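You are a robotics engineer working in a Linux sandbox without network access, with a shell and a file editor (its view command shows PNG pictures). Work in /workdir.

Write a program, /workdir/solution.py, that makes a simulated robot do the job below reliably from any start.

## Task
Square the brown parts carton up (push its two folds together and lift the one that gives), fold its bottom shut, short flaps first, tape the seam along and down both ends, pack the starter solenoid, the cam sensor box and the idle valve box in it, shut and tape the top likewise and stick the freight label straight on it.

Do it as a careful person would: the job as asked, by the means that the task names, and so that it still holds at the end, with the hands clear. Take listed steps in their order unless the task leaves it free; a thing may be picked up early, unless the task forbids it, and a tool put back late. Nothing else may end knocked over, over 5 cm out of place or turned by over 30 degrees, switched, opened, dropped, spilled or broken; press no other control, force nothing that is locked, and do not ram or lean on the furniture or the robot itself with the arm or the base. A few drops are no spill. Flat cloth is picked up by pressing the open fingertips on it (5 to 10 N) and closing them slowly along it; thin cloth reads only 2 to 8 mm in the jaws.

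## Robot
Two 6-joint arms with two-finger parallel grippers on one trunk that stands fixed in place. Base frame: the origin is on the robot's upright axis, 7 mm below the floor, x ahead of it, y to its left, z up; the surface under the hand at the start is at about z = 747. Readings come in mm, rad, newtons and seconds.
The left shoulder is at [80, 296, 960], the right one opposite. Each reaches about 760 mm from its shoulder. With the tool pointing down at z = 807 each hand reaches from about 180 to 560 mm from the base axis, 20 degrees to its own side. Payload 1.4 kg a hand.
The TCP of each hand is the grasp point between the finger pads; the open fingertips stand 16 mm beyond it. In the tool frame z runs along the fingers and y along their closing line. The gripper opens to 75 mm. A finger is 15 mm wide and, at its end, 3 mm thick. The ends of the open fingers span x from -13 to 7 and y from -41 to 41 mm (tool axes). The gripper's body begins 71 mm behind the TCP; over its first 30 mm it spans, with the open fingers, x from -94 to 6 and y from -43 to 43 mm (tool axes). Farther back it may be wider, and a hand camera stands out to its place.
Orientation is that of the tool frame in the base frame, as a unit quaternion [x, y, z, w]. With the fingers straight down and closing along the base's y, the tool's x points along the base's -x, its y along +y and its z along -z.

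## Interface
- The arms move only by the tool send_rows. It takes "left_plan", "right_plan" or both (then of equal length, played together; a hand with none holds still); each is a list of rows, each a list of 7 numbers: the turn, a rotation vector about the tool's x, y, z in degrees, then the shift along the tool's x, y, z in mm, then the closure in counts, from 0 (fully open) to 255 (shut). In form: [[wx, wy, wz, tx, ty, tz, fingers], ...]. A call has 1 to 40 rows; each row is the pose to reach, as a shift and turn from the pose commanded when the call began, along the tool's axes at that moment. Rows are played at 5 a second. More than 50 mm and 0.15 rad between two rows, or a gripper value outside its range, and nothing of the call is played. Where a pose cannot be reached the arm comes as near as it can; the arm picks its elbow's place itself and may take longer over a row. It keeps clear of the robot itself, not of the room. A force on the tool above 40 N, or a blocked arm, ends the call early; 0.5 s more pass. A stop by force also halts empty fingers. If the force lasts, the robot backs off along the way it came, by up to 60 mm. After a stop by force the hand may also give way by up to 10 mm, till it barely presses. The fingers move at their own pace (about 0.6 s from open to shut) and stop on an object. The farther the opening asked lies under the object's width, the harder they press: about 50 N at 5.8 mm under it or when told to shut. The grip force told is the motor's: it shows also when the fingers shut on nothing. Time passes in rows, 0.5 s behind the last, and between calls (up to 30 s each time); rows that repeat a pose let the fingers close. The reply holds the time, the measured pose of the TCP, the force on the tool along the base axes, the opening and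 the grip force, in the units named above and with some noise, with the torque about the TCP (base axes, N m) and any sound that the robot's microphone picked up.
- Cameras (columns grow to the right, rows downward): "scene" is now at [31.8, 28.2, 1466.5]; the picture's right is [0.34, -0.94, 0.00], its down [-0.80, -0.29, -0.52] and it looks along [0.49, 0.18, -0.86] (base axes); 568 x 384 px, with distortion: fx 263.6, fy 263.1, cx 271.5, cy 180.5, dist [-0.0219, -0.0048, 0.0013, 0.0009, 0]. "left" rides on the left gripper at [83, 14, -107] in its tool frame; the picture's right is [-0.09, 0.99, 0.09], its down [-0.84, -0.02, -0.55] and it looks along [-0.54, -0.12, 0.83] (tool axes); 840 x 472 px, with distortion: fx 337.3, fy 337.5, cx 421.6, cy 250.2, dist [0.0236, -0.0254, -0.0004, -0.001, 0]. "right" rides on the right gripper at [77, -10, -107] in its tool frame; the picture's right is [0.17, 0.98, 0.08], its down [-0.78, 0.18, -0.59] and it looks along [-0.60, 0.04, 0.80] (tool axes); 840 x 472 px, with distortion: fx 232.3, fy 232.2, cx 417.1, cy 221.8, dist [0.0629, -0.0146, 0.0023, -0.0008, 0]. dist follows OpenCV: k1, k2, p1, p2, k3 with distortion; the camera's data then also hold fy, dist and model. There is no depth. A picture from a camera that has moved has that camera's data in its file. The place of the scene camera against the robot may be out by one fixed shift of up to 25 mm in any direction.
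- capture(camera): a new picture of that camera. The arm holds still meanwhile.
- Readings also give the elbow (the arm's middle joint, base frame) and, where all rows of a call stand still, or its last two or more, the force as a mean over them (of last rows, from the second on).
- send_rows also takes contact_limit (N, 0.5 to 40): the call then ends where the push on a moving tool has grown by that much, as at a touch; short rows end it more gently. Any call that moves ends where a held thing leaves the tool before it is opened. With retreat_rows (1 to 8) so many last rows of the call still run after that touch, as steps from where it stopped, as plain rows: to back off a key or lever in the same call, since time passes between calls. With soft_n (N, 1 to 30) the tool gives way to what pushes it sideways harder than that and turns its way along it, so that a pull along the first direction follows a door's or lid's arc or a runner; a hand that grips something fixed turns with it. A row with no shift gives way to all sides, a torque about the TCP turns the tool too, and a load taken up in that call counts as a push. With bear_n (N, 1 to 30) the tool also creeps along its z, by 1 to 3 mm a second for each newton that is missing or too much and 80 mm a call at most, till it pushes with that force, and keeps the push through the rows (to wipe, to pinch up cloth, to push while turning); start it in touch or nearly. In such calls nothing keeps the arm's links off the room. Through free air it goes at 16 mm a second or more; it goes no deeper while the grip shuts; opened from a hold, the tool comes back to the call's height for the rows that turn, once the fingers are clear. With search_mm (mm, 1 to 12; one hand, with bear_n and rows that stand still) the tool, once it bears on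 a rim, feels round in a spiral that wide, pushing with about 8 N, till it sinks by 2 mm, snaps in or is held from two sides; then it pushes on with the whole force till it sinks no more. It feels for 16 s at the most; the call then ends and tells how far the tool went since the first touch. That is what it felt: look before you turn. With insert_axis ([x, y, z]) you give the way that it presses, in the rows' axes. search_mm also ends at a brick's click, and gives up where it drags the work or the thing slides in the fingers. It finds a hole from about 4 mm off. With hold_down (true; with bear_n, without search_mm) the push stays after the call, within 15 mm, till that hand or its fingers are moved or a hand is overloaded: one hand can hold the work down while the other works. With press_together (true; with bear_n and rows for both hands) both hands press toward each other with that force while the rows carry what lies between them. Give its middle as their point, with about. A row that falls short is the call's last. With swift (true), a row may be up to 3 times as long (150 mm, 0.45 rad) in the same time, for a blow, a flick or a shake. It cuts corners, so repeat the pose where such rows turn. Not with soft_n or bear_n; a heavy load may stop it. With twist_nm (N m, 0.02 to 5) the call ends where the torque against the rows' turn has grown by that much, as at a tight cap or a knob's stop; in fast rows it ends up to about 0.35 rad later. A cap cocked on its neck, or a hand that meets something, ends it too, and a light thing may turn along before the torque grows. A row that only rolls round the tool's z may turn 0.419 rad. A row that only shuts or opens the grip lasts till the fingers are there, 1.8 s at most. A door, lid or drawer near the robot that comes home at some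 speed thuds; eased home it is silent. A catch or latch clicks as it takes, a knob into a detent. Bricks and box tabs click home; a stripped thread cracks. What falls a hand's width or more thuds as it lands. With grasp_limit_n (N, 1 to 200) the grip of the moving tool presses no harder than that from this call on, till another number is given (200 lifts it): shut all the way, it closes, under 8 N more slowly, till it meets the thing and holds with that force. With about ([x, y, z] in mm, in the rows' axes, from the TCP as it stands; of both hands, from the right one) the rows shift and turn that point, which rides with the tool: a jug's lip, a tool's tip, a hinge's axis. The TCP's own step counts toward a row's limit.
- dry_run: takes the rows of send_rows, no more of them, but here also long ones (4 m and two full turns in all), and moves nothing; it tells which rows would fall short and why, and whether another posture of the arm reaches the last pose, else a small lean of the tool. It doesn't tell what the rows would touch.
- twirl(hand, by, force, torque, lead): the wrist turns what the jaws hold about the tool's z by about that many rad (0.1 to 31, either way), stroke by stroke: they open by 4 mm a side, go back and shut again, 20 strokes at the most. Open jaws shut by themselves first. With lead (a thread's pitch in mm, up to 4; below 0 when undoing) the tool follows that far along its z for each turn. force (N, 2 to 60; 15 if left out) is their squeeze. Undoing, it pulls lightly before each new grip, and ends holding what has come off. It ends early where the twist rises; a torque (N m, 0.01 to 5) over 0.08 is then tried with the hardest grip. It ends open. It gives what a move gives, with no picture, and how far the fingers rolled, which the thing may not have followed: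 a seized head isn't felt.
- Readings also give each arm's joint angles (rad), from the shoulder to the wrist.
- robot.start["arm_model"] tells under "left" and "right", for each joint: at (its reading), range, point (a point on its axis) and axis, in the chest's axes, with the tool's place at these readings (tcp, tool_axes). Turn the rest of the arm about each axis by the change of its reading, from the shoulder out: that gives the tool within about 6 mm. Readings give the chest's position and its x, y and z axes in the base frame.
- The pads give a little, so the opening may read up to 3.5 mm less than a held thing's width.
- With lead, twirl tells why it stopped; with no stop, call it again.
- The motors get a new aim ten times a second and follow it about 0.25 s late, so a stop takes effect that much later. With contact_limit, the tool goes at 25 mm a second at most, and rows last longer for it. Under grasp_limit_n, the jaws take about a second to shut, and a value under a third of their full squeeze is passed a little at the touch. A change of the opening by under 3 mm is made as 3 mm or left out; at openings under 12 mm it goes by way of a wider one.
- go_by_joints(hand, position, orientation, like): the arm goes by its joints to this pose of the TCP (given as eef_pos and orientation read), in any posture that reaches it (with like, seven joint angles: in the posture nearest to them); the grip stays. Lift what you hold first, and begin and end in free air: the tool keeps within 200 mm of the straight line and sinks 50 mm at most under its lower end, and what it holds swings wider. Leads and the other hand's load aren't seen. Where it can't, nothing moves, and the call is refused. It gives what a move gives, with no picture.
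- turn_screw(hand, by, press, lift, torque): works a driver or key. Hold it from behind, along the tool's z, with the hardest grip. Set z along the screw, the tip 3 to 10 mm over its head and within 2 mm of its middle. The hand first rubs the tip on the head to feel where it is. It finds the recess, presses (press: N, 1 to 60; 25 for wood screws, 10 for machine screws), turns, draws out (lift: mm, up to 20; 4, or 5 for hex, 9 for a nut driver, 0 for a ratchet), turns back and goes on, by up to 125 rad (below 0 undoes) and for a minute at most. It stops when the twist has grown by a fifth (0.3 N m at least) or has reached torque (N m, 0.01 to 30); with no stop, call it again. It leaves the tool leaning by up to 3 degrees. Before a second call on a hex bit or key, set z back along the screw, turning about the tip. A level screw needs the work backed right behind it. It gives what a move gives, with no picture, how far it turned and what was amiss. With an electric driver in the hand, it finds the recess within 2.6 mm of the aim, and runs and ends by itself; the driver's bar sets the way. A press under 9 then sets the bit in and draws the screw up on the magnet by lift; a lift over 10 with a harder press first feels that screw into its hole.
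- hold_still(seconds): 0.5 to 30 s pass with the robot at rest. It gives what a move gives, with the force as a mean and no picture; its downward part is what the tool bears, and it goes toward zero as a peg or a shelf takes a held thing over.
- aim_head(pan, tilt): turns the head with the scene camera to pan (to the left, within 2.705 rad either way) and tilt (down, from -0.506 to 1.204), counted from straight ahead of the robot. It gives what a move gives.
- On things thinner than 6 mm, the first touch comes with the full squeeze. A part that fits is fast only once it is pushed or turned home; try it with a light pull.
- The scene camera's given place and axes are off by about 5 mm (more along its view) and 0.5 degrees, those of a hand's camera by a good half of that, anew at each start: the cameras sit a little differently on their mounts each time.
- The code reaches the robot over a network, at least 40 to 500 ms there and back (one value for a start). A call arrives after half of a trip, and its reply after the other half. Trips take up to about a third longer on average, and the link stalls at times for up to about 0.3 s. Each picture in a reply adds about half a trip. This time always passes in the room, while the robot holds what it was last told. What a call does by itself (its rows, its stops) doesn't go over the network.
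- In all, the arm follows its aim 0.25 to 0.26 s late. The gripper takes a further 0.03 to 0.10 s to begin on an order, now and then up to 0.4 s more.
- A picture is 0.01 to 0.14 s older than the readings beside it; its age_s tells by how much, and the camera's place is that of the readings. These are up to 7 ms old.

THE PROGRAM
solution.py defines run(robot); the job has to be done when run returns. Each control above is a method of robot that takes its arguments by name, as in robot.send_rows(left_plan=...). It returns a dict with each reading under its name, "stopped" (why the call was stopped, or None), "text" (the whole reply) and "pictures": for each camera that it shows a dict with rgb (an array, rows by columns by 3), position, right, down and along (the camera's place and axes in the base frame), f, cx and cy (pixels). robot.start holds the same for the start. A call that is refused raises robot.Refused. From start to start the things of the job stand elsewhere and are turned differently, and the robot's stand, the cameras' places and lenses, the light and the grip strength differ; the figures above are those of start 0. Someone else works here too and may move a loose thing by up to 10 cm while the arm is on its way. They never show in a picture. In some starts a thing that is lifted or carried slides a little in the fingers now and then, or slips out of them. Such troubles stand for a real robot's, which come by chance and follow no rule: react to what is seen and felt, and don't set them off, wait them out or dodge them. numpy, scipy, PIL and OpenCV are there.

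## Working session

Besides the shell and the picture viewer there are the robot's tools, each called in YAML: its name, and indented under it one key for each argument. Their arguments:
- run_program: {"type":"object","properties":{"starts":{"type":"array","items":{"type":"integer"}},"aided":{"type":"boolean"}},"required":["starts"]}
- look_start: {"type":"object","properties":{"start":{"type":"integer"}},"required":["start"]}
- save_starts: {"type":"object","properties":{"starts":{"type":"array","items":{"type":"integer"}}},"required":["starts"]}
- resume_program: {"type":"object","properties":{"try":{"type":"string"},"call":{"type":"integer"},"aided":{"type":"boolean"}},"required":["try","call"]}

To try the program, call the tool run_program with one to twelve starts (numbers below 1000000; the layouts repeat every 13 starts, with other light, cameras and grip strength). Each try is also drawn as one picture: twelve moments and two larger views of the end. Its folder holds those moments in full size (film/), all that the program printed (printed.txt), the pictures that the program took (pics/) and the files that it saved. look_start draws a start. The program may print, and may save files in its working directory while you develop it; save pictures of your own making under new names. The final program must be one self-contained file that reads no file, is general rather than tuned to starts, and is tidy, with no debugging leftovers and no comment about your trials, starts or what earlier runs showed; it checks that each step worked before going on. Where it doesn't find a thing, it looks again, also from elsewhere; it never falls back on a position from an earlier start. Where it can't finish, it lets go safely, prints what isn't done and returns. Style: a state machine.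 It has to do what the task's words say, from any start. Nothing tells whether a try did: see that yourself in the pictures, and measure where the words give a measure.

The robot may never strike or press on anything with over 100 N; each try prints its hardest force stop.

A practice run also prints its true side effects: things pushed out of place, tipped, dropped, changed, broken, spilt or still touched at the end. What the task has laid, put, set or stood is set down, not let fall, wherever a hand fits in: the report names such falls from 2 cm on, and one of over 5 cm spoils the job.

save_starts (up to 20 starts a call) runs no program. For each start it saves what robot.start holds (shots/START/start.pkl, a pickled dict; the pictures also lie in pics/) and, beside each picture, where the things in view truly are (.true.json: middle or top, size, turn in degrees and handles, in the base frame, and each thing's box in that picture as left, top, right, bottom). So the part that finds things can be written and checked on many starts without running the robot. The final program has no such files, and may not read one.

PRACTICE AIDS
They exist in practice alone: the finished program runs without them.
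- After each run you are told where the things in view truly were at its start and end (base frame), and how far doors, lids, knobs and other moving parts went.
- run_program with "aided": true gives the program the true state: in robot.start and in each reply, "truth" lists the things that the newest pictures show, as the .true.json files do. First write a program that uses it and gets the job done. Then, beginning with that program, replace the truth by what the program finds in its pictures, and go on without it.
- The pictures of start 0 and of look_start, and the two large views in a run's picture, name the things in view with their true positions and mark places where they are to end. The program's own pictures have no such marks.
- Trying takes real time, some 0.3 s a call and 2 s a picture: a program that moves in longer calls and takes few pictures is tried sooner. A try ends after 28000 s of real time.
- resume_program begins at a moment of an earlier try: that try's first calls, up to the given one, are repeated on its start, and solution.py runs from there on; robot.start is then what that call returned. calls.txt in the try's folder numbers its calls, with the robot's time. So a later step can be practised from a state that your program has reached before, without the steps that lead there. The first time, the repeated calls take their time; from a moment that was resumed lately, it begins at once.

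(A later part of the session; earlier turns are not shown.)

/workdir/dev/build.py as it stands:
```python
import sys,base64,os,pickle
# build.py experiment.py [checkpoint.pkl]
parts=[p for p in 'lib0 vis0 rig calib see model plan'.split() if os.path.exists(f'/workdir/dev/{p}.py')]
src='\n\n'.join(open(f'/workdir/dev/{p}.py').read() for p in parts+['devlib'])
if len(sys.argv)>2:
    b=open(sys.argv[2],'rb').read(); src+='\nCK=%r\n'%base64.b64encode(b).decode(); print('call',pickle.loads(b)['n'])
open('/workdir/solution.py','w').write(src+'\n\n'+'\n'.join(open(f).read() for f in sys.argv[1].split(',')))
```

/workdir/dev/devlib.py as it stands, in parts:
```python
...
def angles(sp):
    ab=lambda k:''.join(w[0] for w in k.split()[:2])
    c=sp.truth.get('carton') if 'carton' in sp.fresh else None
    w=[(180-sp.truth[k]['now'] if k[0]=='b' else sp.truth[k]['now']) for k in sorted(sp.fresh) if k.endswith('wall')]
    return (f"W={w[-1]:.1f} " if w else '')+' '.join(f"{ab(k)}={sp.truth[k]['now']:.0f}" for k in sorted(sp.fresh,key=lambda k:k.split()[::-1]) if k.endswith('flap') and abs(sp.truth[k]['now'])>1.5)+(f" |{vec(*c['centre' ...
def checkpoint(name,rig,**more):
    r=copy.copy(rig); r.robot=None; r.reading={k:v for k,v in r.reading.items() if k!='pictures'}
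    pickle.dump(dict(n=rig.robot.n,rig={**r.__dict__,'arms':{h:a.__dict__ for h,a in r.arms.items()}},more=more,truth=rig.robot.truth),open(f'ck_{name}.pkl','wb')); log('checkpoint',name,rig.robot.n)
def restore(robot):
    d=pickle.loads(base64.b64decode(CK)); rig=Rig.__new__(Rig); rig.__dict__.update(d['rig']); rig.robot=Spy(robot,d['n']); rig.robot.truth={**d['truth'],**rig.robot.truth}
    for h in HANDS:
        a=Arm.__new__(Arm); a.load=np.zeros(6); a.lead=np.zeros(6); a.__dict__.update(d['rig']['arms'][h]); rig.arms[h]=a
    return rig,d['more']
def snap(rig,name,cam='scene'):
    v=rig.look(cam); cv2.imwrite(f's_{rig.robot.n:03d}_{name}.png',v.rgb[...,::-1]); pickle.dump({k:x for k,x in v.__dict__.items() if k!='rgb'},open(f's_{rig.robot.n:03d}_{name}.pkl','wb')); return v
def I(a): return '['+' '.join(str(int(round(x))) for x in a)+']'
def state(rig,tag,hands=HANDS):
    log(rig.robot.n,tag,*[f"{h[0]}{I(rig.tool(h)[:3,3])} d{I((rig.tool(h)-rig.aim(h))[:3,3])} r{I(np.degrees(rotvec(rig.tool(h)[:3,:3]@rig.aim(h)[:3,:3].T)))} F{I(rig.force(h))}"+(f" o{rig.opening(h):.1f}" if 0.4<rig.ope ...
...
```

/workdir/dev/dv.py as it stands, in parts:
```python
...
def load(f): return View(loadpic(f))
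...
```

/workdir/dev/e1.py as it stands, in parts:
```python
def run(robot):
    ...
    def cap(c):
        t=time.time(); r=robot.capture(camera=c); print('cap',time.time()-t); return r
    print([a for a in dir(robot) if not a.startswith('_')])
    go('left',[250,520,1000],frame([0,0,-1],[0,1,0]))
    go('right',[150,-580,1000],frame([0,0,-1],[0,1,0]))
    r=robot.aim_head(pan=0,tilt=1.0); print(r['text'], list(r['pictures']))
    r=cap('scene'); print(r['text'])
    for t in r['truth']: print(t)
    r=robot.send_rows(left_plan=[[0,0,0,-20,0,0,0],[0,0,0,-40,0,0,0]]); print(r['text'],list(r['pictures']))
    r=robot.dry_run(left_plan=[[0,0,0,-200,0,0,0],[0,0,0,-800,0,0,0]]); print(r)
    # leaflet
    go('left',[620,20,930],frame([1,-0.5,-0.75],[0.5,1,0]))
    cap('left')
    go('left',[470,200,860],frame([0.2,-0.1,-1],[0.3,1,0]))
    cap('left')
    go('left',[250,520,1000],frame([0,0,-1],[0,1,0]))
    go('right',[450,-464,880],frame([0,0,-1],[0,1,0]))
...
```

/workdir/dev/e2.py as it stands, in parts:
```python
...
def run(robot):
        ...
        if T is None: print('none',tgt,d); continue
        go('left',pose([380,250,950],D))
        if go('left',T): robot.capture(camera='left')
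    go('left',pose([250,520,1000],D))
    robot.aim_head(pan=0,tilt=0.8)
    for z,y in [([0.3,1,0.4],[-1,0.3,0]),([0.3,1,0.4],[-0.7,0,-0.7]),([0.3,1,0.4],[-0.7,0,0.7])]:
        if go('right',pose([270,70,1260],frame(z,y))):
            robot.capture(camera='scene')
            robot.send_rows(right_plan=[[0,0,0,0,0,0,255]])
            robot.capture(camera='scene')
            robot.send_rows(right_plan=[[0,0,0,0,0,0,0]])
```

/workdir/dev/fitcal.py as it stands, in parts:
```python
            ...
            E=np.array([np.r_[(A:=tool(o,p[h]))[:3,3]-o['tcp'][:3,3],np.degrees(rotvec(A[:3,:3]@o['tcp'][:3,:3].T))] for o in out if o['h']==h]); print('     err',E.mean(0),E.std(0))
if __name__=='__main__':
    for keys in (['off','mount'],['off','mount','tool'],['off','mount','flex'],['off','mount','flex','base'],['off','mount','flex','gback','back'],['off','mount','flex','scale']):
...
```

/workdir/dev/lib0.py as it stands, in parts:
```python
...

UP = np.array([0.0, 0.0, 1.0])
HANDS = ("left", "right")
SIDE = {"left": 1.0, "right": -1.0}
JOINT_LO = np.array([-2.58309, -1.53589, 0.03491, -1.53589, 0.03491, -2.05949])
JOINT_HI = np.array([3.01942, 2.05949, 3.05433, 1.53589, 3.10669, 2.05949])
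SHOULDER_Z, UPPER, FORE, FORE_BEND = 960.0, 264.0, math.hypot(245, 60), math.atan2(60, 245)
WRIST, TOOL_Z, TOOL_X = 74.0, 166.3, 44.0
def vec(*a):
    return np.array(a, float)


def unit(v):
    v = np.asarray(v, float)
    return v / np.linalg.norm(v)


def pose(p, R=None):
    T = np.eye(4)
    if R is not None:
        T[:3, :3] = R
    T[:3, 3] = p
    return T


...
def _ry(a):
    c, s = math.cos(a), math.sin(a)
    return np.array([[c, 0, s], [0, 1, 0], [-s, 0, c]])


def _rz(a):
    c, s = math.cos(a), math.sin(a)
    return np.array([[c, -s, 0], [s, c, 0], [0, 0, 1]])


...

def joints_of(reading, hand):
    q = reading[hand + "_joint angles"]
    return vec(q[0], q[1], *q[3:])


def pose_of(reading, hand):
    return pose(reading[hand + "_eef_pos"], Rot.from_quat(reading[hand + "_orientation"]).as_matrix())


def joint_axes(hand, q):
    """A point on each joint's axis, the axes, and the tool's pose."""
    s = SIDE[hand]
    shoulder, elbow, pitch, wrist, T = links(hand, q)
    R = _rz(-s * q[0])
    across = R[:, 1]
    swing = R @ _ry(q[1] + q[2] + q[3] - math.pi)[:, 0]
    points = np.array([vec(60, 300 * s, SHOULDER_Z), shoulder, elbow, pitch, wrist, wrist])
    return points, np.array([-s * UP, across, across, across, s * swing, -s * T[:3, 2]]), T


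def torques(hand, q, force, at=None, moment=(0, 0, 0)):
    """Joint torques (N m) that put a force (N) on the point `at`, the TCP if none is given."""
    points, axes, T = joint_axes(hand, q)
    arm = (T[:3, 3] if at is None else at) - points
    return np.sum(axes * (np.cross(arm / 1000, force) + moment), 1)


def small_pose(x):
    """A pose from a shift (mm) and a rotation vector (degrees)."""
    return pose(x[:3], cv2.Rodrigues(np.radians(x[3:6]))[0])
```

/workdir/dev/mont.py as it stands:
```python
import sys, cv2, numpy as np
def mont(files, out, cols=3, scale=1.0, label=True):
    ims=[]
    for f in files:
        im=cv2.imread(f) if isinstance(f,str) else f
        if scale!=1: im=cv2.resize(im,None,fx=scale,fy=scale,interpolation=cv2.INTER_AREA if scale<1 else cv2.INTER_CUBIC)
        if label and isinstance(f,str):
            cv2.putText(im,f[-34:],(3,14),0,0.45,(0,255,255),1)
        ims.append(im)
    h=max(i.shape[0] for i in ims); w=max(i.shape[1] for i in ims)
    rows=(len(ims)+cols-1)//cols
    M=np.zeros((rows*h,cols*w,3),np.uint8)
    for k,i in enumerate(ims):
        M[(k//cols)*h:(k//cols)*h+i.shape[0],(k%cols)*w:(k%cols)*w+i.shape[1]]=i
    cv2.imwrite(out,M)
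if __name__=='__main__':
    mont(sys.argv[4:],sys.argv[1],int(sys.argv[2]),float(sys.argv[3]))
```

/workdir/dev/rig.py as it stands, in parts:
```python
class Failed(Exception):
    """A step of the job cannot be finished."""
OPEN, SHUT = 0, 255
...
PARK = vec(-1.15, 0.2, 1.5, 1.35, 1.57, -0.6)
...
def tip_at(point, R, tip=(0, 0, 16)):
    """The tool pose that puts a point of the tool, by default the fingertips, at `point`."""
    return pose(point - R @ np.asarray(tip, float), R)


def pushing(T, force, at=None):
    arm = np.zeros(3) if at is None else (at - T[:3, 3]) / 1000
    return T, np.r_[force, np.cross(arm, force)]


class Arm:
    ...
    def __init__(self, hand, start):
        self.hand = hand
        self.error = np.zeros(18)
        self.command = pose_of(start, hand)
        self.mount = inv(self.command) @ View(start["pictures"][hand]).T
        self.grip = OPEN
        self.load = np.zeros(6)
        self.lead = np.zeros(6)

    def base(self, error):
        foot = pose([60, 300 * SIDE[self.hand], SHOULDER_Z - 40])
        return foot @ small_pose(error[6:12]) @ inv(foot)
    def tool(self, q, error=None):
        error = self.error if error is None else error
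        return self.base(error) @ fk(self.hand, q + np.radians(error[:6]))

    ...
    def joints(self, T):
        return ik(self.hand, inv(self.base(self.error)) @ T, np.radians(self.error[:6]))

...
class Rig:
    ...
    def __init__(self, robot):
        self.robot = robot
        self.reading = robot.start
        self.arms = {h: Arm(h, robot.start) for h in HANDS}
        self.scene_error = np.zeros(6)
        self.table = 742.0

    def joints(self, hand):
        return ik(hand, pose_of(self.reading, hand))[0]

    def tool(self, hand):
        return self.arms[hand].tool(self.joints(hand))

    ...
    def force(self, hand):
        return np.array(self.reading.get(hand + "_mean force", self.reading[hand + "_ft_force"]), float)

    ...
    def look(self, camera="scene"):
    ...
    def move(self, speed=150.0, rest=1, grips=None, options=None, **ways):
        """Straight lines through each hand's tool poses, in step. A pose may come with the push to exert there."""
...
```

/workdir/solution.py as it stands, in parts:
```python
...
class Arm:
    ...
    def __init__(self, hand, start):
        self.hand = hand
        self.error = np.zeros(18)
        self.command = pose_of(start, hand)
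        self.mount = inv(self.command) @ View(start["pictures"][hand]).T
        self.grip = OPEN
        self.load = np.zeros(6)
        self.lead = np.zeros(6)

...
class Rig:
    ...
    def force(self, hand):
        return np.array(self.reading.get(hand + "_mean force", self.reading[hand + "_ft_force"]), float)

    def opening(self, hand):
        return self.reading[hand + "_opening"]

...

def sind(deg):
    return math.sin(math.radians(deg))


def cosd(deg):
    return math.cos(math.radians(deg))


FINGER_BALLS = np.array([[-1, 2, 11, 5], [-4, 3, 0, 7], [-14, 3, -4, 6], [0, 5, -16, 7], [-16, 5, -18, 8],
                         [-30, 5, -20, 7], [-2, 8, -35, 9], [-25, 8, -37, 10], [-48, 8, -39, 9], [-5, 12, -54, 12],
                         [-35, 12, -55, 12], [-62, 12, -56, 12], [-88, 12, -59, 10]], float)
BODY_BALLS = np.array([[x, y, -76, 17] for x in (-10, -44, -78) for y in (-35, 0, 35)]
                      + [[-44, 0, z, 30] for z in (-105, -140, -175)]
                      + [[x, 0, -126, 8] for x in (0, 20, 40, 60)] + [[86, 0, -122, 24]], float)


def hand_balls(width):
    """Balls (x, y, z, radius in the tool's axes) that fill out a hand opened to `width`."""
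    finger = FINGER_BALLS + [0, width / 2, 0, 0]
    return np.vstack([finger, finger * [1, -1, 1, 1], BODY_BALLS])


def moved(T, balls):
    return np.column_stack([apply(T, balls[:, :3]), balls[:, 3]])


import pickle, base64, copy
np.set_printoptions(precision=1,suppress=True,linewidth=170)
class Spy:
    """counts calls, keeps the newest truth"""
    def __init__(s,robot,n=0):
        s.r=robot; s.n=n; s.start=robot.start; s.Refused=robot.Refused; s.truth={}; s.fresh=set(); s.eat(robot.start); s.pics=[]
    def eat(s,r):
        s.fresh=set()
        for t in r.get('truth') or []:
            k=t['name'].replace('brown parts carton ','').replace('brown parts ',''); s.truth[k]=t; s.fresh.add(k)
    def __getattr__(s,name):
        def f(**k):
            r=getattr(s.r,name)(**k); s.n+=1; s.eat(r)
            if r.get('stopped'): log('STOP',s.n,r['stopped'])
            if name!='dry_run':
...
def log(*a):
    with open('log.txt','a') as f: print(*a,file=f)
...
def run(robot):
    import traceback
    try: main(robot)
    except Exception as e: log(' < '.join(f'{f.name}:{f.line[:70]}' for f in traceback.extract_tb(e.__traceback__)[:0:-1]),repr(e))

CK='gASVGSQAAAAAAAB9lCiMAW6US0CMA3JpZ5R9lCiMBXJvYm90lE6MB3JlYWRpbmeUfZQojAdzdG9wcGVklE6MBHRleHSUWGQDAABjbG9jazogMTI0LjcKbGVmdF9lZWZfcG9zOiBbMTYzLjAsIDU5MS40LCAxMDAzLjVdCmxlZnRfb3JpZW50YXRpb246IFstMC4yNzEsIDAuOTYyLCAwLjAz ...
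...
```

```bash
cd /workdir && python3 - <<'EOF'
s=open('dev/lib0.py').read()
a=s.index('def pose(p'); b=s.index('def joints_of')
new='''def sind(deg):
    return np.sin(np.radians(deg))


def cosd(deg):
    return np.cos(np.radians(deg))


def heading(v):
    return math.degrees(math.atan2(v[1], v[0]))


def wrap(deg, period=360.0):
    return (deg + period / 2) % period - period / 2


def pose(p, R=np.eye(3)):
    p = np.asarray(p, float)
    T = np.zeros(np.broadcast_shapes(p.shape[:-1], R.shape[:-2]) + (4, 4))
    T[..., :3, :3], T[..., :3, 3], T[..., 3, 3] = R, p, 1
    return T


def frame(z, y):
    z = unit(z)
    y = np.asarray(y, float)
    y = unit(y - z * (y @ z))
    return np.column_stack([np.cross(y, z), y, z])


def rot(axis, deg):
    x, y, z = unit(axis)
    W = np.array([[0, -z, y], [z, 0, -x], [-y, x, 0]])
    deg = np.asarray(deg, float)[..., None, None]
    return np.eye(3) + sind(deg) * W + (1 - cosd(deg)) * (W @ W)


def turn(axis, deg):
    return pose(np.zeros(3), rot(axis, deg))


def inv(T):
    return pose(-T[:3, :3].T @ T[:3, 3], T[:3, :3].T)


def apply(T, p):
    return np.asarray(p, float) @ T[:3, :3].T + T[:3, 3]


def rotvec(R):
    return Rot.from_matrix(R).as_rotvec()


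def blend(A, B, s):
    part = Rot.from_rotvec(s * rotvec(A[:3, :3].T @ B[:3, :3])).as_matrix()
    return pose(A[:3, 3] + s * (B[:3, 3] - A[:3, 3]), A[:3, :3] @ part)


def links(hand, q):
    """Shoulder, elbow, the two wrist points, the wrist's axis and the tool's pose, for one posture or many."""
    s, q = SIDE[hand], np.moveaxis(np.degrees(q), -1, 0)
    R = rot(UP, -s * q[0])
    shoulder = vec(60, 300 * s, SHOULDER_Z) + R @ vec(20, 0, 0)
    elbow = shoulder + R @ rot(Y, q[1]) @ vec(0, 0, UPPER)
    pitch = elbow + R @ rot(Y, q[1] + q[2] - 90) @ vec(245, 0, 60)
    R = R @ rot(Y, q[1] + q[2] + q[3] - 180)
    wrist, axis = pitch + R @ vec(0, 0, -WRIST), R @ X
    R = R @ rot(X, s * (q[4] - 90)) @ rot(UP, s * q[5]) * vec(-1, 1, -1)
    return shoulder, elbow, pitch, wrist, axis, pose(wrist + R @ vec(TOOL_X, 0, TOOL_Z), R)


def fk(hand, q):
    return links(hand, q)[-1]


def ik(hand, T, offsets=0.0):
    """Joint readings for one tool pose or many, and how far (rad) they stay inside their ranges."""
    s, R = SIDE[hand], T[..., :3, :3]
    w = T[..., :3, 3] - R @ vec(TOOL_X, 0, TOOL_Z) - vec(60, 300 * s, SHOULDER_Z)
    azimuth = np.arctan2(w[..., 1], w[..., 0])
    R = rot(UP, -np.degrees(azimuth)) @ R
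    pitch = np.arctan2(-R[..., 0, 2], -R[..., 2, 2])
    side = np.arcsin(np.clip(R[..., 1, 2], -1, 1))
    R = rot(X, -np.degrees(side)) @ rot(Y, -np.degrees(pitch)) @ R
    roll = np.arctan2(-R[..., 0, 1], R[..., 1, 1])
    r = np.hypot(w[..., 0], w[..., 1]) - 20 + WRIST * np.sin(pitch)
    h = w[..., 2] + WRIST * np.cos(pitch)
    d = np.hypot(r, h)
    bend = np.arccos(np.clip((d * d - UPPER ** 2 - FORE ** 2) / (2 * UPPER * FORE), -1, 1))
    q2 = np.arctan2(r, h) - np.arctan2(FORE * np.sin(bend), UPPER + FORE * np.cos(bend))
    q3 = bend + FORE_BEND
    q = np.stack([-s * azimuth, q2, q3, pitch + np.pi - q2 - q3, np.pi / 2 + s * side, s * roll], -1) - offsets
    return q, np.minimum(np.minimum(q - JOINT_LO, JOINT_HI - q).min(-1), (UPPER + FORE - 4 - d) / 100)


'''
s=s[:a]+new+s[b:]
s=s.replace('UP = np.array([0.0, 0.0, 1.0])','X, Y, UP = np.eye(3)')
s=s.replace('''    shoulder, elbow, pitch, wrist, T = links(hand, q)
    R = _rz(-s * q[0])
    across = R[:, 1]
    swing = R @ _ry(q[1] + q[2] + q[3] - math.pi)[:, 0]
''','''    shoulder, elbow, pitch, wrist, swing, T = links(hand, q)
    across = vec(math.sin(s * q[0]), math.cos(q[0]), 0)
''')
a=s.index('def joints_of'); b=s.index('def pose_of'); s=s[:a]+s[b:]
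open('/tmp/lib0_old.py','w').write(open('dev/lib0.py').read())
open('dev/lib0.py','w').write(s)
EOF
cat > /tmp/t.py <<'EOF'
import time
O={};exec(open('/tmp/lib0_old.py').read(),O); exec(open('/workdir/dev/lib0.py').read())
Q=np.random.uniform([-1,0,.5,-1.4,.2,-2],[1,1,2,1.4,3,2],(200,6))
for h in HANDS:
    T=fk(h,Q); print(max(np.abs(O['fk'](h,q)-t).max() for q,t in zip(Q,T)),max(np.abs(O['ik'](h,t)[0]-q).max() for q,t in zip(ik(h,T)[0],T)),np.abs(O['torques'](h,Q[0],vec(1,2,3))-torques(h,Q[0],vec(1,2,3))).max())
t=time.time(); [ik('left',x) for x in T]; print((time.time()-t)/200); T=np.tile(T,(100,1,1)); t=time.time(); ik('left',T); print((time.time()-t)/len(T))
EOF
python3 /tmp/t.py
cat > dev/model.py <<'EOF'
FINGER_BALLS = np.array([[-1, 1, 12, 4], [2, 2, 2, 5], [-10, 2, 2, 5], [-20, 3, -8, 5], [0, 4, -14, 7], [-16, 5, -20, 7],
                         [-32, 5, -22, 6], [-2, 8, -35, 9], [-25, 8, -37, 10], [-48, 8, -39, 9], [-5, 12, -54, 12],
                         [-35, 12, -55, 12], [-62, 12, -56, 12], [-88, 12, -59, 10]], float)
BODY_BALLS = np.array([[x, y, -76, 17] for x in (-10, -44, -78) for y in (-35, 0, 35)]
                      + [[-44, 0, z, 30] for z in (-105, -140, -175)]
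                      + [[x, 0, -126, 9] for x in (0, 20, 40, 60)] + [[86, 0, -122, 24]], float)
LENGTH, WIDTH, HEIGHT, FLAP, CARD = 230.0, 160.0, 101.0, 80.0, 3.5


def hand_balls(width):
    """Balls (x, y, z, radius in the tool's axes) that fill out a hand opened to `width`."""
    finger = FINGER_BALLS + [0, width / 2, 0, 0]
    return np.vstack([finger, finger * [1, -1, 1, 1], BODY_BALLS])


def moved(T, balls):
    centres = balls[:, :3] @ np.swapaxes(T[..., :3, :3], -1, -2) + T[..., None, :3, 3]
    return np.concatenate([centres, np.broadcast_to(balls[:, 3:], centres.shape[:-1] + (1,))], -1)


def arm_balls(arm, q, tool_balls):
    """Balls round an arm and its hand, in the base frame, for one posture or many."""
    shoulder, elbow, pitch, wrist, axis, T = links(arm.hand, q + np.radians(arm.error[:6]))
    centres = [elbow + s * (pitch - elbow) for s in np.linspace(0, 1, 6)]
    centres += [(shoulder + elbow) / 2, wrist + 62 * axis]
    base = arm.base(arm.error)
    centres = apply(base, np.stack(centres, -2))
    radii = np.broadcast_to(vec(60, 65, 58, 50, 42, 42, 48, 40)[:, None], centres.shape[:-1] + (1,))
    return np.concatenate([np.concatenate([centres, radii], -1), moved(base @ T, tool_balls)], -2)


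def box_gap(balls, boxes):
    """The least distance between each set of balls and a list of boxes (pose, size)."""
    gap = np.full(balls.shape[:-2], 1e3)
    for T, size in boxes:
        d = np.abs(apply(inv(T), balls[..., :3])) - np.asarray(size) / 2
        d = np.sqrt((np.maximum(d, 0) ** 2).sum(-1)) + np.minimum(d.max(-1), 0)
        gap = np.minimum(gap, (d - balls[..., 3]).min(-1))
    return gap


def ball_gap(balls, others):
    a, b = balls[..., :3], others[..., :3]
    squares = (a * a).sum(-1)[..., None] + (b * b).sum(-1)[..., None, :] - 2 * a @ np.swapaxes(b, -1, -2)
    return (np.sqrt(np.maximum(squares, 0)) - balls[..., 3:] - others[..., None, :, 3]).min((-1, -2))
EOF
cat > dev/fake.py <<'EOF'
"""dry run of solution.py on an ideal robot: catches crashes and unreachable poses"""
import os,pickle,sys
G={'__name__':'s'}; exec(compile(open('/workdir/solution.py').read(),'/workdir/solution.py','exec'),G); globals().update(G)
os.makedirs('/tmp/fake',exist_ok=True); os.chdir('/tmp/fake'); os.system('rm -f *; touch log.txt')
class Fake:
    class Refused(Exception): pass
    def __init__(s):
        d=pickle.loads(base64.b64decode(CK)); s.start=pickle.load(open('/workdir/shots/8/start.pkl','rb')); s.T={h:d['rig']['arms'][h]['command'] for h in HANDS}; s.o={h:75 for h in HANDS}; s.rows=0
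    def rep(s,**k):
        r=dict(stopped=None,text='clock',clock=s.rows/5)
        for h in HANDS: r.update({h+'_eef_pos':s.T[h][:3,3],h+'_orientation':Rot.from_matrix(s.T[h][:3,:3]).as_quat(),h+'_ft_force':[0,0,0],h+'_moment':[0,0,0],h+'_opening':s.o[h],h+'_grip_force':0})
        return r
    hold_still=aim_head=rep
    def capture(s,camera): return dict(pictures=s.start['pictures'],text='clock')
    def send_rows(s,**k):
        for h in HANDS:
            T0=s.T[h]
            for r in k.get(h+'_plan',[]):
                T=T0@small_pose(np.r_[r[3:6],r[:3]]); D=inv(s.T[h])@T
                assert np.linalg.norm(D[:3,3])<50 and np.linalg.norm(rotvec(D[:3,:3]))<.15,'row too long'
                s.T[h]=T; s.o[h]=max(21,75*(1-r[6]/255))
        s.rows+=3+len(k.get('left_plan') or k['right_plan']); return s.rep()
G['state']=lambda *a,**k:None
f=Fake(); run(f); t=open('log.txt').read(); print('fake:',t.strip()[-700:],f.rows/5,'s')
EOF
cat > b <<'EOF'
#!/bin/bash
cd /workdir; python3 dev/build.py "$@" && [ -n "$2" ] && python3 dev/fake.py
EOF
chmod +x b
```

```text
4.547473508864641e-13 1.3322676295501878e-15 1.6653345369377348e-16
4.547473508864641e-13 1.3322676295501878e-15 1.6653345369377348e-16
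9.052157402038574e-05
9.90438461303711e-07
```

```bash
cd /workdir && cat > dev/plan.py <<'EOF'
OTHER = {"left": "right", "right": "left"}


def fixtures(table):
    """The bench, and the robot's own shelf and mast, as boxes."""
    return {"bench": [(pose([600, 0, table - 100]), (1200, 2400, 200))],
            "robot": [(pose([-50, 0, 800]), (400, 1000, 204)), (pose([-20, 0, 1200]), (140, 140, 700))]}


def tool_balls(arm, width=None):
    return np.vstack([hand_balls(75 * (1 - arm.grip / 255) if width is None else width), arm.held])


def clearance(rig, hand, q, skip=(), width=None):
    """How far the arm, at each of the postures q, stays from the room and from the other arm."""
    arm, other = rig.arms[hand], rig.arms[OTHER[hand]]
    balls = arm_balls(arm, q, tool_balls(arm, width))
    gap = box_gap(balls, [box for name, boxes in rig.room.items() if name not in skip for box in boxes])
    if "arm" in skip:
        return gap
    return np.minimum(gap, ball_gap(balls, arm_balls(other, rig.joints(other.hand), tool_balls(other))))


def leeway(rig, hand, ways, skip=(), width=None):
    """For each way (a series of tool poses) the least room to spare: mm of clearance, or 0.01 rad in a joint."""
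    q, margin = rig.arms[hand].joints(ways)
    spare = 100 * margin.min(-1)
    good = np.flatnonzero(spare > 0)
    for part in np.array_split(good, 1 + len(good) * q.shape[1] // 1500):
        if len(part):
            spare[part] = np.minimum(spare[part], clearance(rig, hand, q[part], skip, width).min(-1))
    return spare


def route(rig, hand, goal, skip, width):
    """Postures that lead the arm to `goal` clear of the room: straight if it can, else by one or two detours."""
    start = rig.joints(hand)
    ends = clearance(rig, hand, np.array([start, goal]), skip, width)
    share = np.linspace(0, 1, 25)[:, None]

    def spare(way):
        q = np.concatenate([a + share * (b - a) for a, b in zip([start] + way, way)])
        wanted = np.minimum(ends[0] - 3 + 25 * np.abs(q - start).max(1), ends[1] - 3 + 25 * np.abs(q - goal).max(1))
        return (clearance(rig, hand, q, skip, width) - np.minimum(wanted, 22)).min()

    best, chance = (spare([goal]), [goal]), np.random.default_rng(0)
    for k in range(1200):
        if best[0] >= 0:
            break
        spread = min(0.12 + k / 400, 0.9)
        stops = [start + s * (goal - start) for s in ((0.5,), (0.1, 0.9))[k % 2]]
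        way = [np.clip(q + spread * (chance.normal(size=6) * 0.7 - vec(0, 1, 0, 0, 0, 0)), JOINT_LO + 0.2,
                       JOINT_HI - 0.2) for q in stops] + [goal]
        best = max(best, (spare(way), way), key=lambda found: found[0])
    if best[0] < -8:
        raise Failed(f"the {hand} arm finds no clear way")
    return best[1]


def travel(rig, hand, goal, grip=None, skip=(), rest=1):
    """Takes a hand through free air to a tool pose or a posture."""
    arm = rig.arms[hand]
    if goal.ndim == 2:
        goal, margin = arm.joints(goal)
        if margin < -0.03:
            raise Failed(f"a pose is out of the {hand} hand's reach")
    grip = arm.grip if grip is None else grip
    way = route(rig, hand, goal, skip, 75 * (1 - grip / 255))
    return rig.swing(rest=rest, grips={hand: grip}, **{hand: way})
EOF
cat >> dev/model.py <<'EOF'


def hinge(K, side, end=1):
    """A flap's hinge: x points out of the wall, z along the unfolded flap. Sides 0 and 2 are the short ones."""
    reach, level = (WIDTH / 2 + 2, HEIGHT / 2) if side % 2 else (LENGTH / 2, HEIGHT / 2 - CARD)
    return K @ turn(X, 90 - 90 * end) @ turn(UP, 90 * side) @ pose([reach, 0, level])


def flap_box(K, side, angle, end=1):
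    span = (LENGTH if side % 2 else WIDTH) - 6
    return hinge(K, side, end) @ turn(Y, -angle) @ pose([0, 0, FLAP / 2]), (CARD, span, FLAP)


def carton_boxes(K, upper, lower):
    """The carton about its middle K (x along the seam), with its upper and lower flaps folded by those angles."""
    boxes = [(K, (LENGTH + CARD, WIDTH + 2 * CARD, HEIGHT))]
    return boxes + [flap_box(K, side, angles[side], end) for end, angles in ((1, upper), (-1, lower))
                    for side in range(4) if angles[side] is not None]
EOF
python3 - <<'EOF'
s=open('/workdir/dev/rig.py').read()
s=s.replace("        self.lead = np.zeros(6)\n\n    def base","        self.lead = np.zeros(6)\n        self.held = np.zeros((0, 4))\n\n    def base").replace("        self.table = 742.0\n","        self.table = 742.0\n        self.room = {}\n")
open('/workdir/dev/rig.py','w').write(s)
s=open('/workdir/dev/devlib.py').read()
s=s.replace("a.lead=np.zeros(6);","a.lead=np.zeros(6); a.held=np.zeros((0,4));").replace("    return rig,d['more']","""    if not getattr(rig,'room',None):
        rig.room=fixtures(rig.table)
        for k,t in rig.robot.truth.items():
            if 'size' in t and 'centre' in t and k not in ('carton','freight label'): rig.room[k]=[(pose(vec(*t['centre'])+[11,-2,2],rot(UP,t['yaw'])),t['size'])]
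        rig.room['leaflet']=[(pose([760,-260,850]),(60,420,260))]
    return rig,d['more']""")
open('/workdir/dev/devlib.py','w').write(s)
EOF
cat > dev/e8.py <<'EOF'
import itertools
TIP=vec(-1,0,16)
def wall_tools(hand,leans,twists):
    """orientations in the carton's frame of a tool that points at an end wall"""
    base=frame(SIDE[hand]*X,Y); P=list(itertools.product(range(0,360,10),leans,twists))
    return np.array([rot(X,a)@base@rot(Y,l)@rot(UP,t) for a,l,t in P]),P
def carry(rig,path,F=6):
    path=np.array(path); ways={}
    for h in HANDS:
        driver=h=='left'
        R,P=wall_tools(h,(-30,-15,0,15,30,45),(0,)) if driver else wall_tools(h,(20,35,50),range(0,360,30))
        tips=path[:,:3,3]-117*SIDE[h]*path[:,:3,0]
        F_=path[:,:3,:3] if driver else np.array([frame(UP,np.cross(UP,K[:3,0])) for K in path])
        R=F_[None]@R[:,None]; W=pose(tips-R@TIP,R)
        out=lambda i:pose(-25*SIDE[h]*path[i,:3,0])@W[:,[i]]
        W=np.concatenate([out(0),W,out(-1)],1)
        s=leeway(rig,h,W,('carton','arm'),75*driver); i=np.argmax(np.minimum(s,25)-0.05*np.abs(np.array(P)[:,1])); log(h,P[i],round(s[i])); ways[h]=W[i]
    for h in HANDS: travel(rig,h,ways[h][0],OPEN if h=='left' else SHUT)
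    sq=lambda h,i:pushing(ways[h][i+1],F*SIDE[h]*path[i,:3,0],apply(ways[h][i+1],TIP))
    rig.move(speed=60,**{h:[ways[h][1],sq(h,0)] for h in HANDS},rest=2); snap(rig,'sq'); state(rig,'sq')
    for i in range(1,len(path)):
        rig.move(speed=120,**{h:sq(h,i) for h in HANDS},rest=1); state(rig,'c')
    snap(rig,'dn')
    rig.move(speed=60,**{h:list(ways[h][-2:]) for h in HANDS},rest=2); state(rig,'off',[])
def main(robot):
    rig,M=restore(robot)
    A=pose([391,-130,rig.table+82],rot(UP,-95.5)); B=pose([410,-90,rig.table+131],rot(UP,-95))
    path=[pose([0,0,h-82-49*s])@blend(A,B,s)@turn(X,90-a) for s,a,h in ((0,0,82),(0,0,110),(.4,25,150),(.8,50,170),(1,75,165),(1,90,145),(1,90,131))]
    rig.room['carton']=carton_boxes(path[0],[0]*4,[0]*4)
    carry(rig,path); rig.room['carton']=carton_boxes(path[-1],[0]*4,[0]*4)
    for h in HANDS: travel(rig,h,PARK)
    snap(rig,'up'); state(rig,'up',[]); checkpoint('up',rig)
EOF
./b dev/e8.py runs/013_start8/ck_sq.pkl
```

```text
call 64
fake: left (330, 30, 0) 6
right (170, 35, 30) 26
checkpoint up 79 33.6 s
```

resume_program:
  try: "runs/013_start8"
  call: 64
  aided: true

```text
start 8: the program ran to its end; ended at 161 s after 15 calls; force stops 0; side effects: none; picture: runs/017_start8/film.png
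truly, at the start (base frame, mm): brown parts carton middle [378.0, -123.0, 734.0], turned -96.0 degrees; starter solenoid middle [320.0, 281.0, 756.0], turned 68.0 degrees; brown parts carton inside top [334.0, -118.0, 816.0], turned -96.0 degrees; cam sensor box middle [309.0, 148.0, 752.0], turned 46.0 degrees; idle valve box middle [412.0, 137.0, 757.0], turned 110.0 degrees; freight label middle [549.0, 137.0, 808.0], turned -69.0 degrees; brown parts carton left wall middle [382.0, -88.0, 741.0], turned to 2.0 degrees (shut 90.0, open 0.0); brown parts carton front bottom flap middle [287.0, -113.0, 734.0], turned to 0.0 degrees (shut 90.0, open 0.0); brown parts carton left bottom flap middle [295.0, -79.0, 741.0], turned to 0.0 degrees (shut 90.0, open 0.0); brown parts carton back wall middle [362.0, -282.0, 744.0], turned to 178.0 degrees (shut 90.0, open 0.0); brown parts carton front top flap middle [469.0, -132.0, 734.0], turned to 0.0 degrees (shut 90.0, open 0.0); brown parts carton left top flap middle [469.0, -97.0, 741.0], turned to 0.0 degrees (shut 90.0, open 0.0); brown parts carton back bottom flap middle [271.0, -272.0, 744.0], turned to 0.0 degrees (shut 90.0, open 0.0); brown parts carton back top flap middle [453.0, -291.0, 744.0], turned to 0.0 degrees (shut 90.0, open 0.0); label feeder middle [574.0, 146.0, 770.0], turned -69.0 degrees; red tape gun middle [470.0, -464.0, 761.0], turned -20.0 degrees
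truly, at the end (base frame, mm): brown parts carton middle [391.0, -148.0, 734.0], turned -99.0 degrees; starter solenoid middle [320.0, 281.0, 756.0], turned 68.0 degrees; cam sensor box middle [309.0, 148.0, 752.0], turned 46.0 degrees; idle valve box middle [412.0, 138.0, 757.0], turned 109.0 degrees; freight label middle [549.0, 137.0, 808.0], turned -69.0 degrees; brown parts carton right bottom flap middle [278.0, -294.0, 800.0], turned to -0.0 degrees (shut 90.0, open 0.0); brown parts carton right wall middle [364.0, -309.0, 800.0], turned to 54.7 degrees (shut 90.0, open 0.0); brown parts carton back bottom flap middle [285.0, -224.0, 869.0], turned to 0.2 degrees (shut 90.0, open 0.0); red tape gun middle [470.0, -464.0, 761.0], turned -20.0 degrees; brown parts carton back wall middle [375.0, -239.0, 869.0], turned to 125.3 degrees (shut 90.0, open 0.0)
truly, parts that move: brown parts carton left wall turns from 90 (shut) to 0 (open) degrees: 2 at the start, 2 to 135 on the way, 76.7 at the end; brown parts carton front bottom flap turns from 90 (shut) to 0 (open) degrees: 0 at the start, 0 to 0.3 on the way, 0.2 at the end; brown parts carton left bottom flap turns from 90 (shut) to 0 (open) degrees: 0 at the start, 0 to 1.4 on the way, 1.4 at the end; brown parts carton back wall turns from 90 (shut) to 0 (open) degrees: 178 at the start, 45 to 178 on the way, 125.3 at the end; brown parts carton front top flap turns from 90 (shut) to 0 (open) degrees: 0 at the start, 0 to 0 on the way, 0 at the end; brown parts carton left top flap turns from 90 (shut) to 0 (open) degrees: 0 at the start, 0 to 1.3 on the way, 1.2 at the end; brown parts carton back bottom flap turns from 90 (shut) to 0 (open) degrees: 0 at the start, 0 to 0.2 on the way, 0.2 at the end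; brown parts carton back top flap turns from 90 (shut) to 0 (open) degrees: 0 at the start, 0 to 0.2 on the way, 0.2 at the end
```

```bash
cd /workdir && ./last 3 0.9
```

```text
/workdir/runs/017_start8
left (330, 30, 0) 6
right (170, 35, 30) 26
68 sq l[398 5 821] d[1 3 1] r[0 0 0] F[0 8 2] r[381 -263 823] d[2 -2 -2] r[0 0 0] F[0 -7 0] W=88.7  |[ 388 -126  734] y-94 t0
69 c l[399 5 845] d[2 3 -3] r[0 0 1] F[0 7 0] r[383 -262 850] d[3 -2 -3] r[0 -1 0] F[0 -7 0] W=95.0  |[ 387 -126  746] y-94 t6
70 c l[400 4 896] d[-7 -13 6] r[-2 -1 -3] F[-1 2 -1] r[385 -232 897] d[-2 12 4] r[3 1 0] F[1 -2 0] W=124.0  |[ 393 -134  782] y-102 t24
71 c l[409 14 923] d[-8 -18 12] r[-3 -1 -4] F[0 0 0] r[394 -212 920] d[-1 16 7] r[4 1 0] F[0 1 0] W=88.3  |[ 390 -148  734] y-100 t0
72 c l[417 21 917] d[-6 -20 11] r[-4 -1 -2] F[-2 0 0] r[399 -204 917] d[0 16 10] r[4 0 0] F[0 -1 0] W=85.9  |[ 390 -148  734] y-100 t0
73 c l[420 21 896] d[-5 -20 11] r[-4 -1 -1] F[0 0 0] r[401 -197 913] d[1 23 26] r[7 0 0] F[-2 0 3] W=88.3  |[ 390 -148  734] y-100 t0
74 c l[420 21 883] d[-5 -19 11] r[-4 0 -1] F[0 0 1] r[402 -192 912] d[2 28 38] r[10 0 -1] F[0 -1 7] W=90.6  |[ 390 -148  734] y-100 t0
76 off W=76.8  |[ 390 -148  734] y-100 t0
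79 up W=54.7  |[ 391 -148  734] y-99 t0
checkpoint up 79
```

View /tmp/m.jpg

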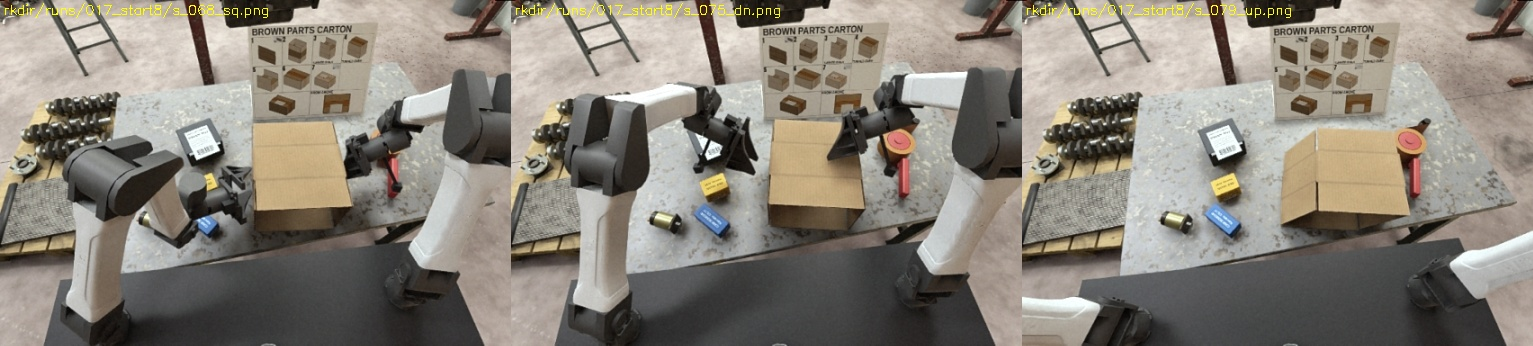

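```bash
cd /workdir && cat > dev/e9.py <<'EOF'
TIP=vec(-1,0,16)
def main(robot):
    rig,M=restore(robot)
    A=pose([391,-130,rig.table+82],rot(UP,-95.5)); u=A[:3,0]
    rig.room['carton']=carton_boxes(A@turn(X,90),[0]*4,[0]*4)
    def T(h,up=0,out=0,gam=30):
        n=SIDE[h]*u; R=frame(n*cosd(gam)-UP*sind(gam),np.cross(n,-UP)); return tip_at(A[:3,3]-(117+out)*n+up*UP,R,TIP)
    def rep(tag):
        rig.look(); t=rig.robot.truth
        log(tag,round(rig.reading['clock'],1),[round(apply(rig.tool(h),TIP)[2]) for h in HANDS],[t[h+' wall']['centre'][2] if h+' wall' in rig.robot.fresh else None for h in HANDS],I(rig.force('left')),I(rig.force('right')),angles(rig.robot))
    for h in HANDS: travel(rig,h,T(h,0,20),OPEN)
    for grip,F in ((OPEN,6),(OPEN,12),(SHUT,6),(SHUT,12)):
        sq=lambda h,up:pushing(T(h,up),F*SIDE[h]*u,apply(T(h,up),TIP))
        rig.grip(right=grip)
        rig.move(speed=60,**{h:[T(h),sq(h,0)] for h in HANDS},rest=2); rep(f'g{grip} F{F}')
        rig.move(speed=60,**{h:sq(h,16) for h in HANDS},rest=2); rep(' up')
        rig.reading=rig.robot.hold_still(seconds=5); rep(' 5s')
        rig.move(speed=60,**{h:[sq(h,0),T(h),T(h,0,15)] for h in HANDS})
EOF
./b dev/e9.py runs/013_start8/ck_sq.pkl
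```

```text
call 64
fake: g0 F6 12.8 [831, 826] [None, None] [0 0 0] [0 0 0] 
 up 14.2 [847, 842] [None, None] [0 0 0] [0 0 0] 
 5s 14.2 [847, 842] [None, None] [0 0 0] [0 0 0] 
g0 F12 20.8 [847, 836] [None, None] [0 0 0] [0 0 0] 
 up 22.2 [862, 852] [None, None] [0 0 0] [0 0 0] 
 5s 22.2 [862, 852] [None, None] [0 0 0] [0 0 0] 
g255 F6 28.8 [831, 826] [None, None] [0 0 0] [0 0 0] 
 up 30.2 [847, 842] [None, None] [0 0 0] [0 0 0] 
 5s 30.2 [847, 842] [None, None] [0 0 0] [0 0 0] 
g255 F12 36.8 [847, 836] [None, None] [0 0 0] [0 0 0] 
 up 38.2 [862, 852] [None, None] [0 0 0] [0 0 0] 
 5s 38.2 [862, 852] [None, None] [0 0 0] [0 0 0] 41.2 s
```

resume_program:
  try: "runs/013_start8"
  call: 64
  aided: true

```text
start 8: the program ran to its end; ended at 194 s after 34 calls; force stops 0; side effects: the hand isn't clear of wj valve box; picture: runs/018_start8/film.png
truly, at the start (base frame, mm): brown parts carton middle [378.0, -123.0, 734.0], turned -96.0 degrees; starter solenoid middle [320.0, 281.0, 756.0], turned 68.0 degrees; brown parts carton inside top [334.0, -118.0, 816.0], turned -96.0 degrees; cam sensor box middle [309.0, 148.0, 752.0], turned 46.0 degrees; idle valve box middle [412.0, 137.0, 757.0], turned 110.0 degrees; freight label middle [549.0, 137.0, 808.0], turned -69.0 degrees; brown parts carton left wall middle [382.0, -88.0, 741.0], turned to 2.0 degrees (shut 90.0, open 0.0); brown parts carton front bottom flap middle [287.0, -113.0, 734.0], turned to 0.0 degrees (shut 90.0, open 0.0); brown parts carton left bottom flap middle [295.0, -79.0, 741.0], turned to 0.0 degrees (shut 90.0, open 0.0); brown parts carton back wall middle [362.0, -282.0, 744.0], turned to 178.0 degrees (shut 90.0, open 0.0); brown parts carton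 front top flap middle [469.0, -132.0, 734.0], turned to 0.0 degrees (shut 90.0, open 0.0); brown parts carton left top flap middle [469.0, -97.0, 741.0], turned to 0.0 degrees (shut 90.0, open 0.0); brown parts carton back bottom flap middle [271.0, -272.0, 744.0], turned to 0.0 degrees (shut 90.0, open 0.0); brown parts carton back top flap middle [453.0, -291.0, 744.0], turned to 0.0 degrees (shut 90.0, open 0.0); label feeder middle [574.0, 146.0, 770.0], turned -69.0 degrees; red tape gun middle [470.0, -464.0, 761.0], turned -20.0 degrees
truly, at the end (base frame, mm): brown parts carton middle [384.0, -105.0, 734.0], turned -95.0 degrees; starter solenoid middle [320.0, 281.0, 756.0], turned 68.0 degrees; cam sensor box middle [309.0, 148.0, 752.0], turned 46.0 degrees; idle valve box middle [412.0, 138.0, 757.0], turned 109.0 degrees; freight label middle [549.0, 137.0, 808.0], turned -69.0 degrees; brown parts carton left wall middle [393.0, -10.0, 814.0], turned to 74.3 degrees (shut 90.0, open 0.0); brown parts carton right wall middle [372.0, -243.0, 813.0], turned to 74.3 degrees (shut 90.0, open 0.0); brown parts carton right bottom flap middle [285.0, -235.0, 813.0], turned to 0.1 degrees (shut 90.0, open 0.0); brown parts carton left bottom flap middle [306.0, -3.0, 814.0], turned to 0.0 degrees (shut 90.0, open 0.0); brown parts carton left top flap middle [480.0, -19.0, 814.0], turned to 1.2 degrees (shut 90.0, open 0.0); brown parts carton right top flap middle [459.0, -251.0, 813.0], turned to -0.0 degrees (shut 90.0, open 0.0); brown parts carton back wall middle [381.0, -148.0, 892.0], turned to 105.7 degrees (shut 90.0, open 0.0); brown parts carton back bottom flap middle [290.0, -140.0, 892.0], turned to 0.0 degrees (shut 90.0, open 0.0); brown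 parts carton front bottom flap middle [293.0, -97.0, 734.0], turned to 0.0 degrees (shut 90.0, open 0.0); brown parts carton back top flap middle [472.0, -156.0, 892.0], turned to 0.0 degrees (shut 90.0, open 0.0); brown parts carton front top flap middle [475.0, -113.0, 734.0], turned to 0.0 degrees (shut 90.0, open 0.0)
truly, parts that move: brown parts carton left wall turns from 90 (shut) to 0 (open) degrees: 2 at the start, 2 to 135 on the way, 74.3 at the end; brown parts carton front bottom flap turns from 90 (shut) to 0 (open) degrees: 0 at the start, 0 to 0 on the way, 0 at the end; brown parts carton left bottom flap turns from 90 (shut) to 0 (open) degrees: 0 at the start, 0 to 0 on the way, 0 at the end; brown parts carton back wall turns from 90 (shut) to 0 (open) degrees: 178 at the start, 45 to 178 on the way, 105.7 at the end; brown parts carton front top flap turns from 90 (shut) to 0 (open) degrees: 0 at the start, 0 to 0 on the way, 0 at the end; brown parts carton left top flap turns from 90 (shut) to 0 (open) degrees: 0 at the start, 0 to 1.3 on the way, 1.2 at the end; brown parts carton back bottom flap turns from 90 (shut) to 0 (open) degrees: 0 at the start, 0 to 0 on the way, 0 at the end; brown parts carton back top flap turns from 90 (shut) to 0 (open) degrees: 0 at the start, 0 to 0 on the way, 0 at the end
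```

```bash
cd /workdir && ./last 3 0.9
```

```text
/workdir/runs/018_start8
g0 F6 138.1 [819, 815] [816.0, 848.0] [0 7 1] [0 -6 0] W=73.6  |[ 382 -119  751] y-96 t8
 up 139.8 [835, 833] [815.0, 865.0] [1 4 0] [0 -5 -1] W=68.5  |[ 382 -117  759] y-96 t12
 5s 145.7 [835, 833] [815.0, 865.0] [1 5 0] [-1 -5 0] W=68.5  |[ 382 -117  759] y-96 t13
g0 F12 152.8 [829, 815] [814.0, 818.0] [2 16 4] [-1 -15 -1] W=73.4  |[ 382 -107  737] y-96 t1
 up 154.6 [847, 832] [814.0, 834.0] [1 13 3] [-1 -13 0] W=69.1  |[ 382 -106  745] y-96 t5
 5s 160.7 [847, 832] [814.0, 835.0] [1 13 3] [-1 -13 0] W=69.1  |[ 382 -106  745] y-96 t5
g255 F6 168.4 [819, 816] [814.0, 818.0] [2 8 2] [0 -8 0] W=73.3  |[ 383 -106  737] y-95 t1
 up 170.1 [837, 830] [814.0, 834.0] [1 6 1] [-1 -6 -1] W=69.3  |[ 383 -106  745] y-95 t5
 5s 176.0 [837, 830] [814.0, 834.0] [0 7 1] [-1 -7 0] W=69.3  |[ 383 -106  745] y-95 t5
g255 F12 183.1 [829, 816] [814.0, 817.0] [1 16 4] [-1 -14 0] W=73.4  |[ 384 -106  737] y-95 t1
 up 184.8 [847, 831] [814.0, 833.0] [1 12 2] [-1 -13 0] W=69.2  |[ 384 -105  745] y-95 t5
 5s 190.7 [847, 831] [814.0, 833.0] [1 13 3] [-2 -13 0] W=69.2  |[ 384 -105  745] y-95 t5
```

```bash
cd /workdir && ls runs/018_start8/film; sed -n 60,76p runs/018_start8/calls.txt | cut -c1-150; python3 dev/mont.py /tmp/m.jpg 3 0.8 runs/018_start8/film/0[1-6]*.png
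```

```text
00_117s.png
01_125s.png
02_134s.png
03_138s.png
04_146s.png
05_153s.png
06_161s.png
07_169s.png
08_176s.png
09_183s.png
10_191s.png
11_194s.png
60 117.1 s send_rows
61 117.2 s capture
62 120.6 s send_rows
63 124.7 s send_rows
64 124.9 s capture
65 129.7 s send_rows
66 134.4 s send_rows
67 135.8 s send_rows
68 138.1 s send_rows
69 138.3 s capture
70 139.8 s send_rows
71 140.0 s capture
72 145.7 s hold_still
73 145.9 s capture
74 148.4 s send_rows
75 149.9 s send_rows
76 152.8 s send_rows
```

View /tmp/m.jpg

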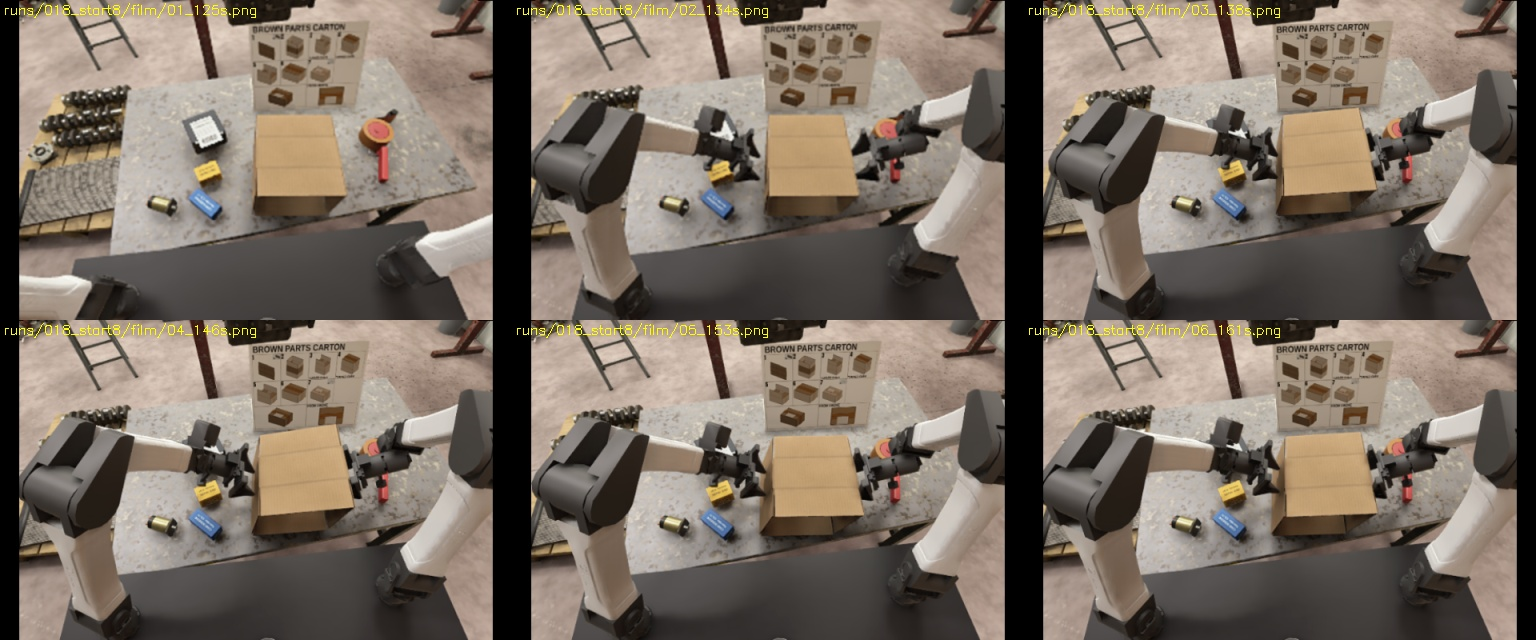

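```bash
cd /workdir && cat > dev/e9.py <<'EOF'
TIP=vec(-1,0,16)
def main(robot):
    rig,M=restore(robot)
    C=pose([380.7,-204.4,rig.table],rot(UP,-95.5))@pose([-195,0,0])   # origin at left fold
    u,v=C[:3,0],C[:3,1]; P=lambda a,b,c:apply(C,[a,b,c])
    for grip,t in ((SHUT,0),(OPEN,0),(SHUT,25)):
        R=frame(rot(v,t)@-UP,-u); T=lambda a,c=7:tip_at(P(a,0,c),R,TIP)
        pr=lambda a,F=10:pushing(T(a),-F*UP,P(a,0,7))
        rig.swing(right=T(260,50),grips=dict(right=grip)); rig.move(right=[T(260),pr(260)],speed=80); rig.look(); state(rig,f'press {grip} {t}',['right'])
        for a in (210,270):
            rig.move(right=pr(a),speed=50); rig.look(); state(rig,a,['right'])
        rig.move(right=[T(270),T(270,50)])
EOF
./b dev/e9.py runs/006_start8/ck_cal.pkl
```

```text
call 46
fake:  29.2 s
```

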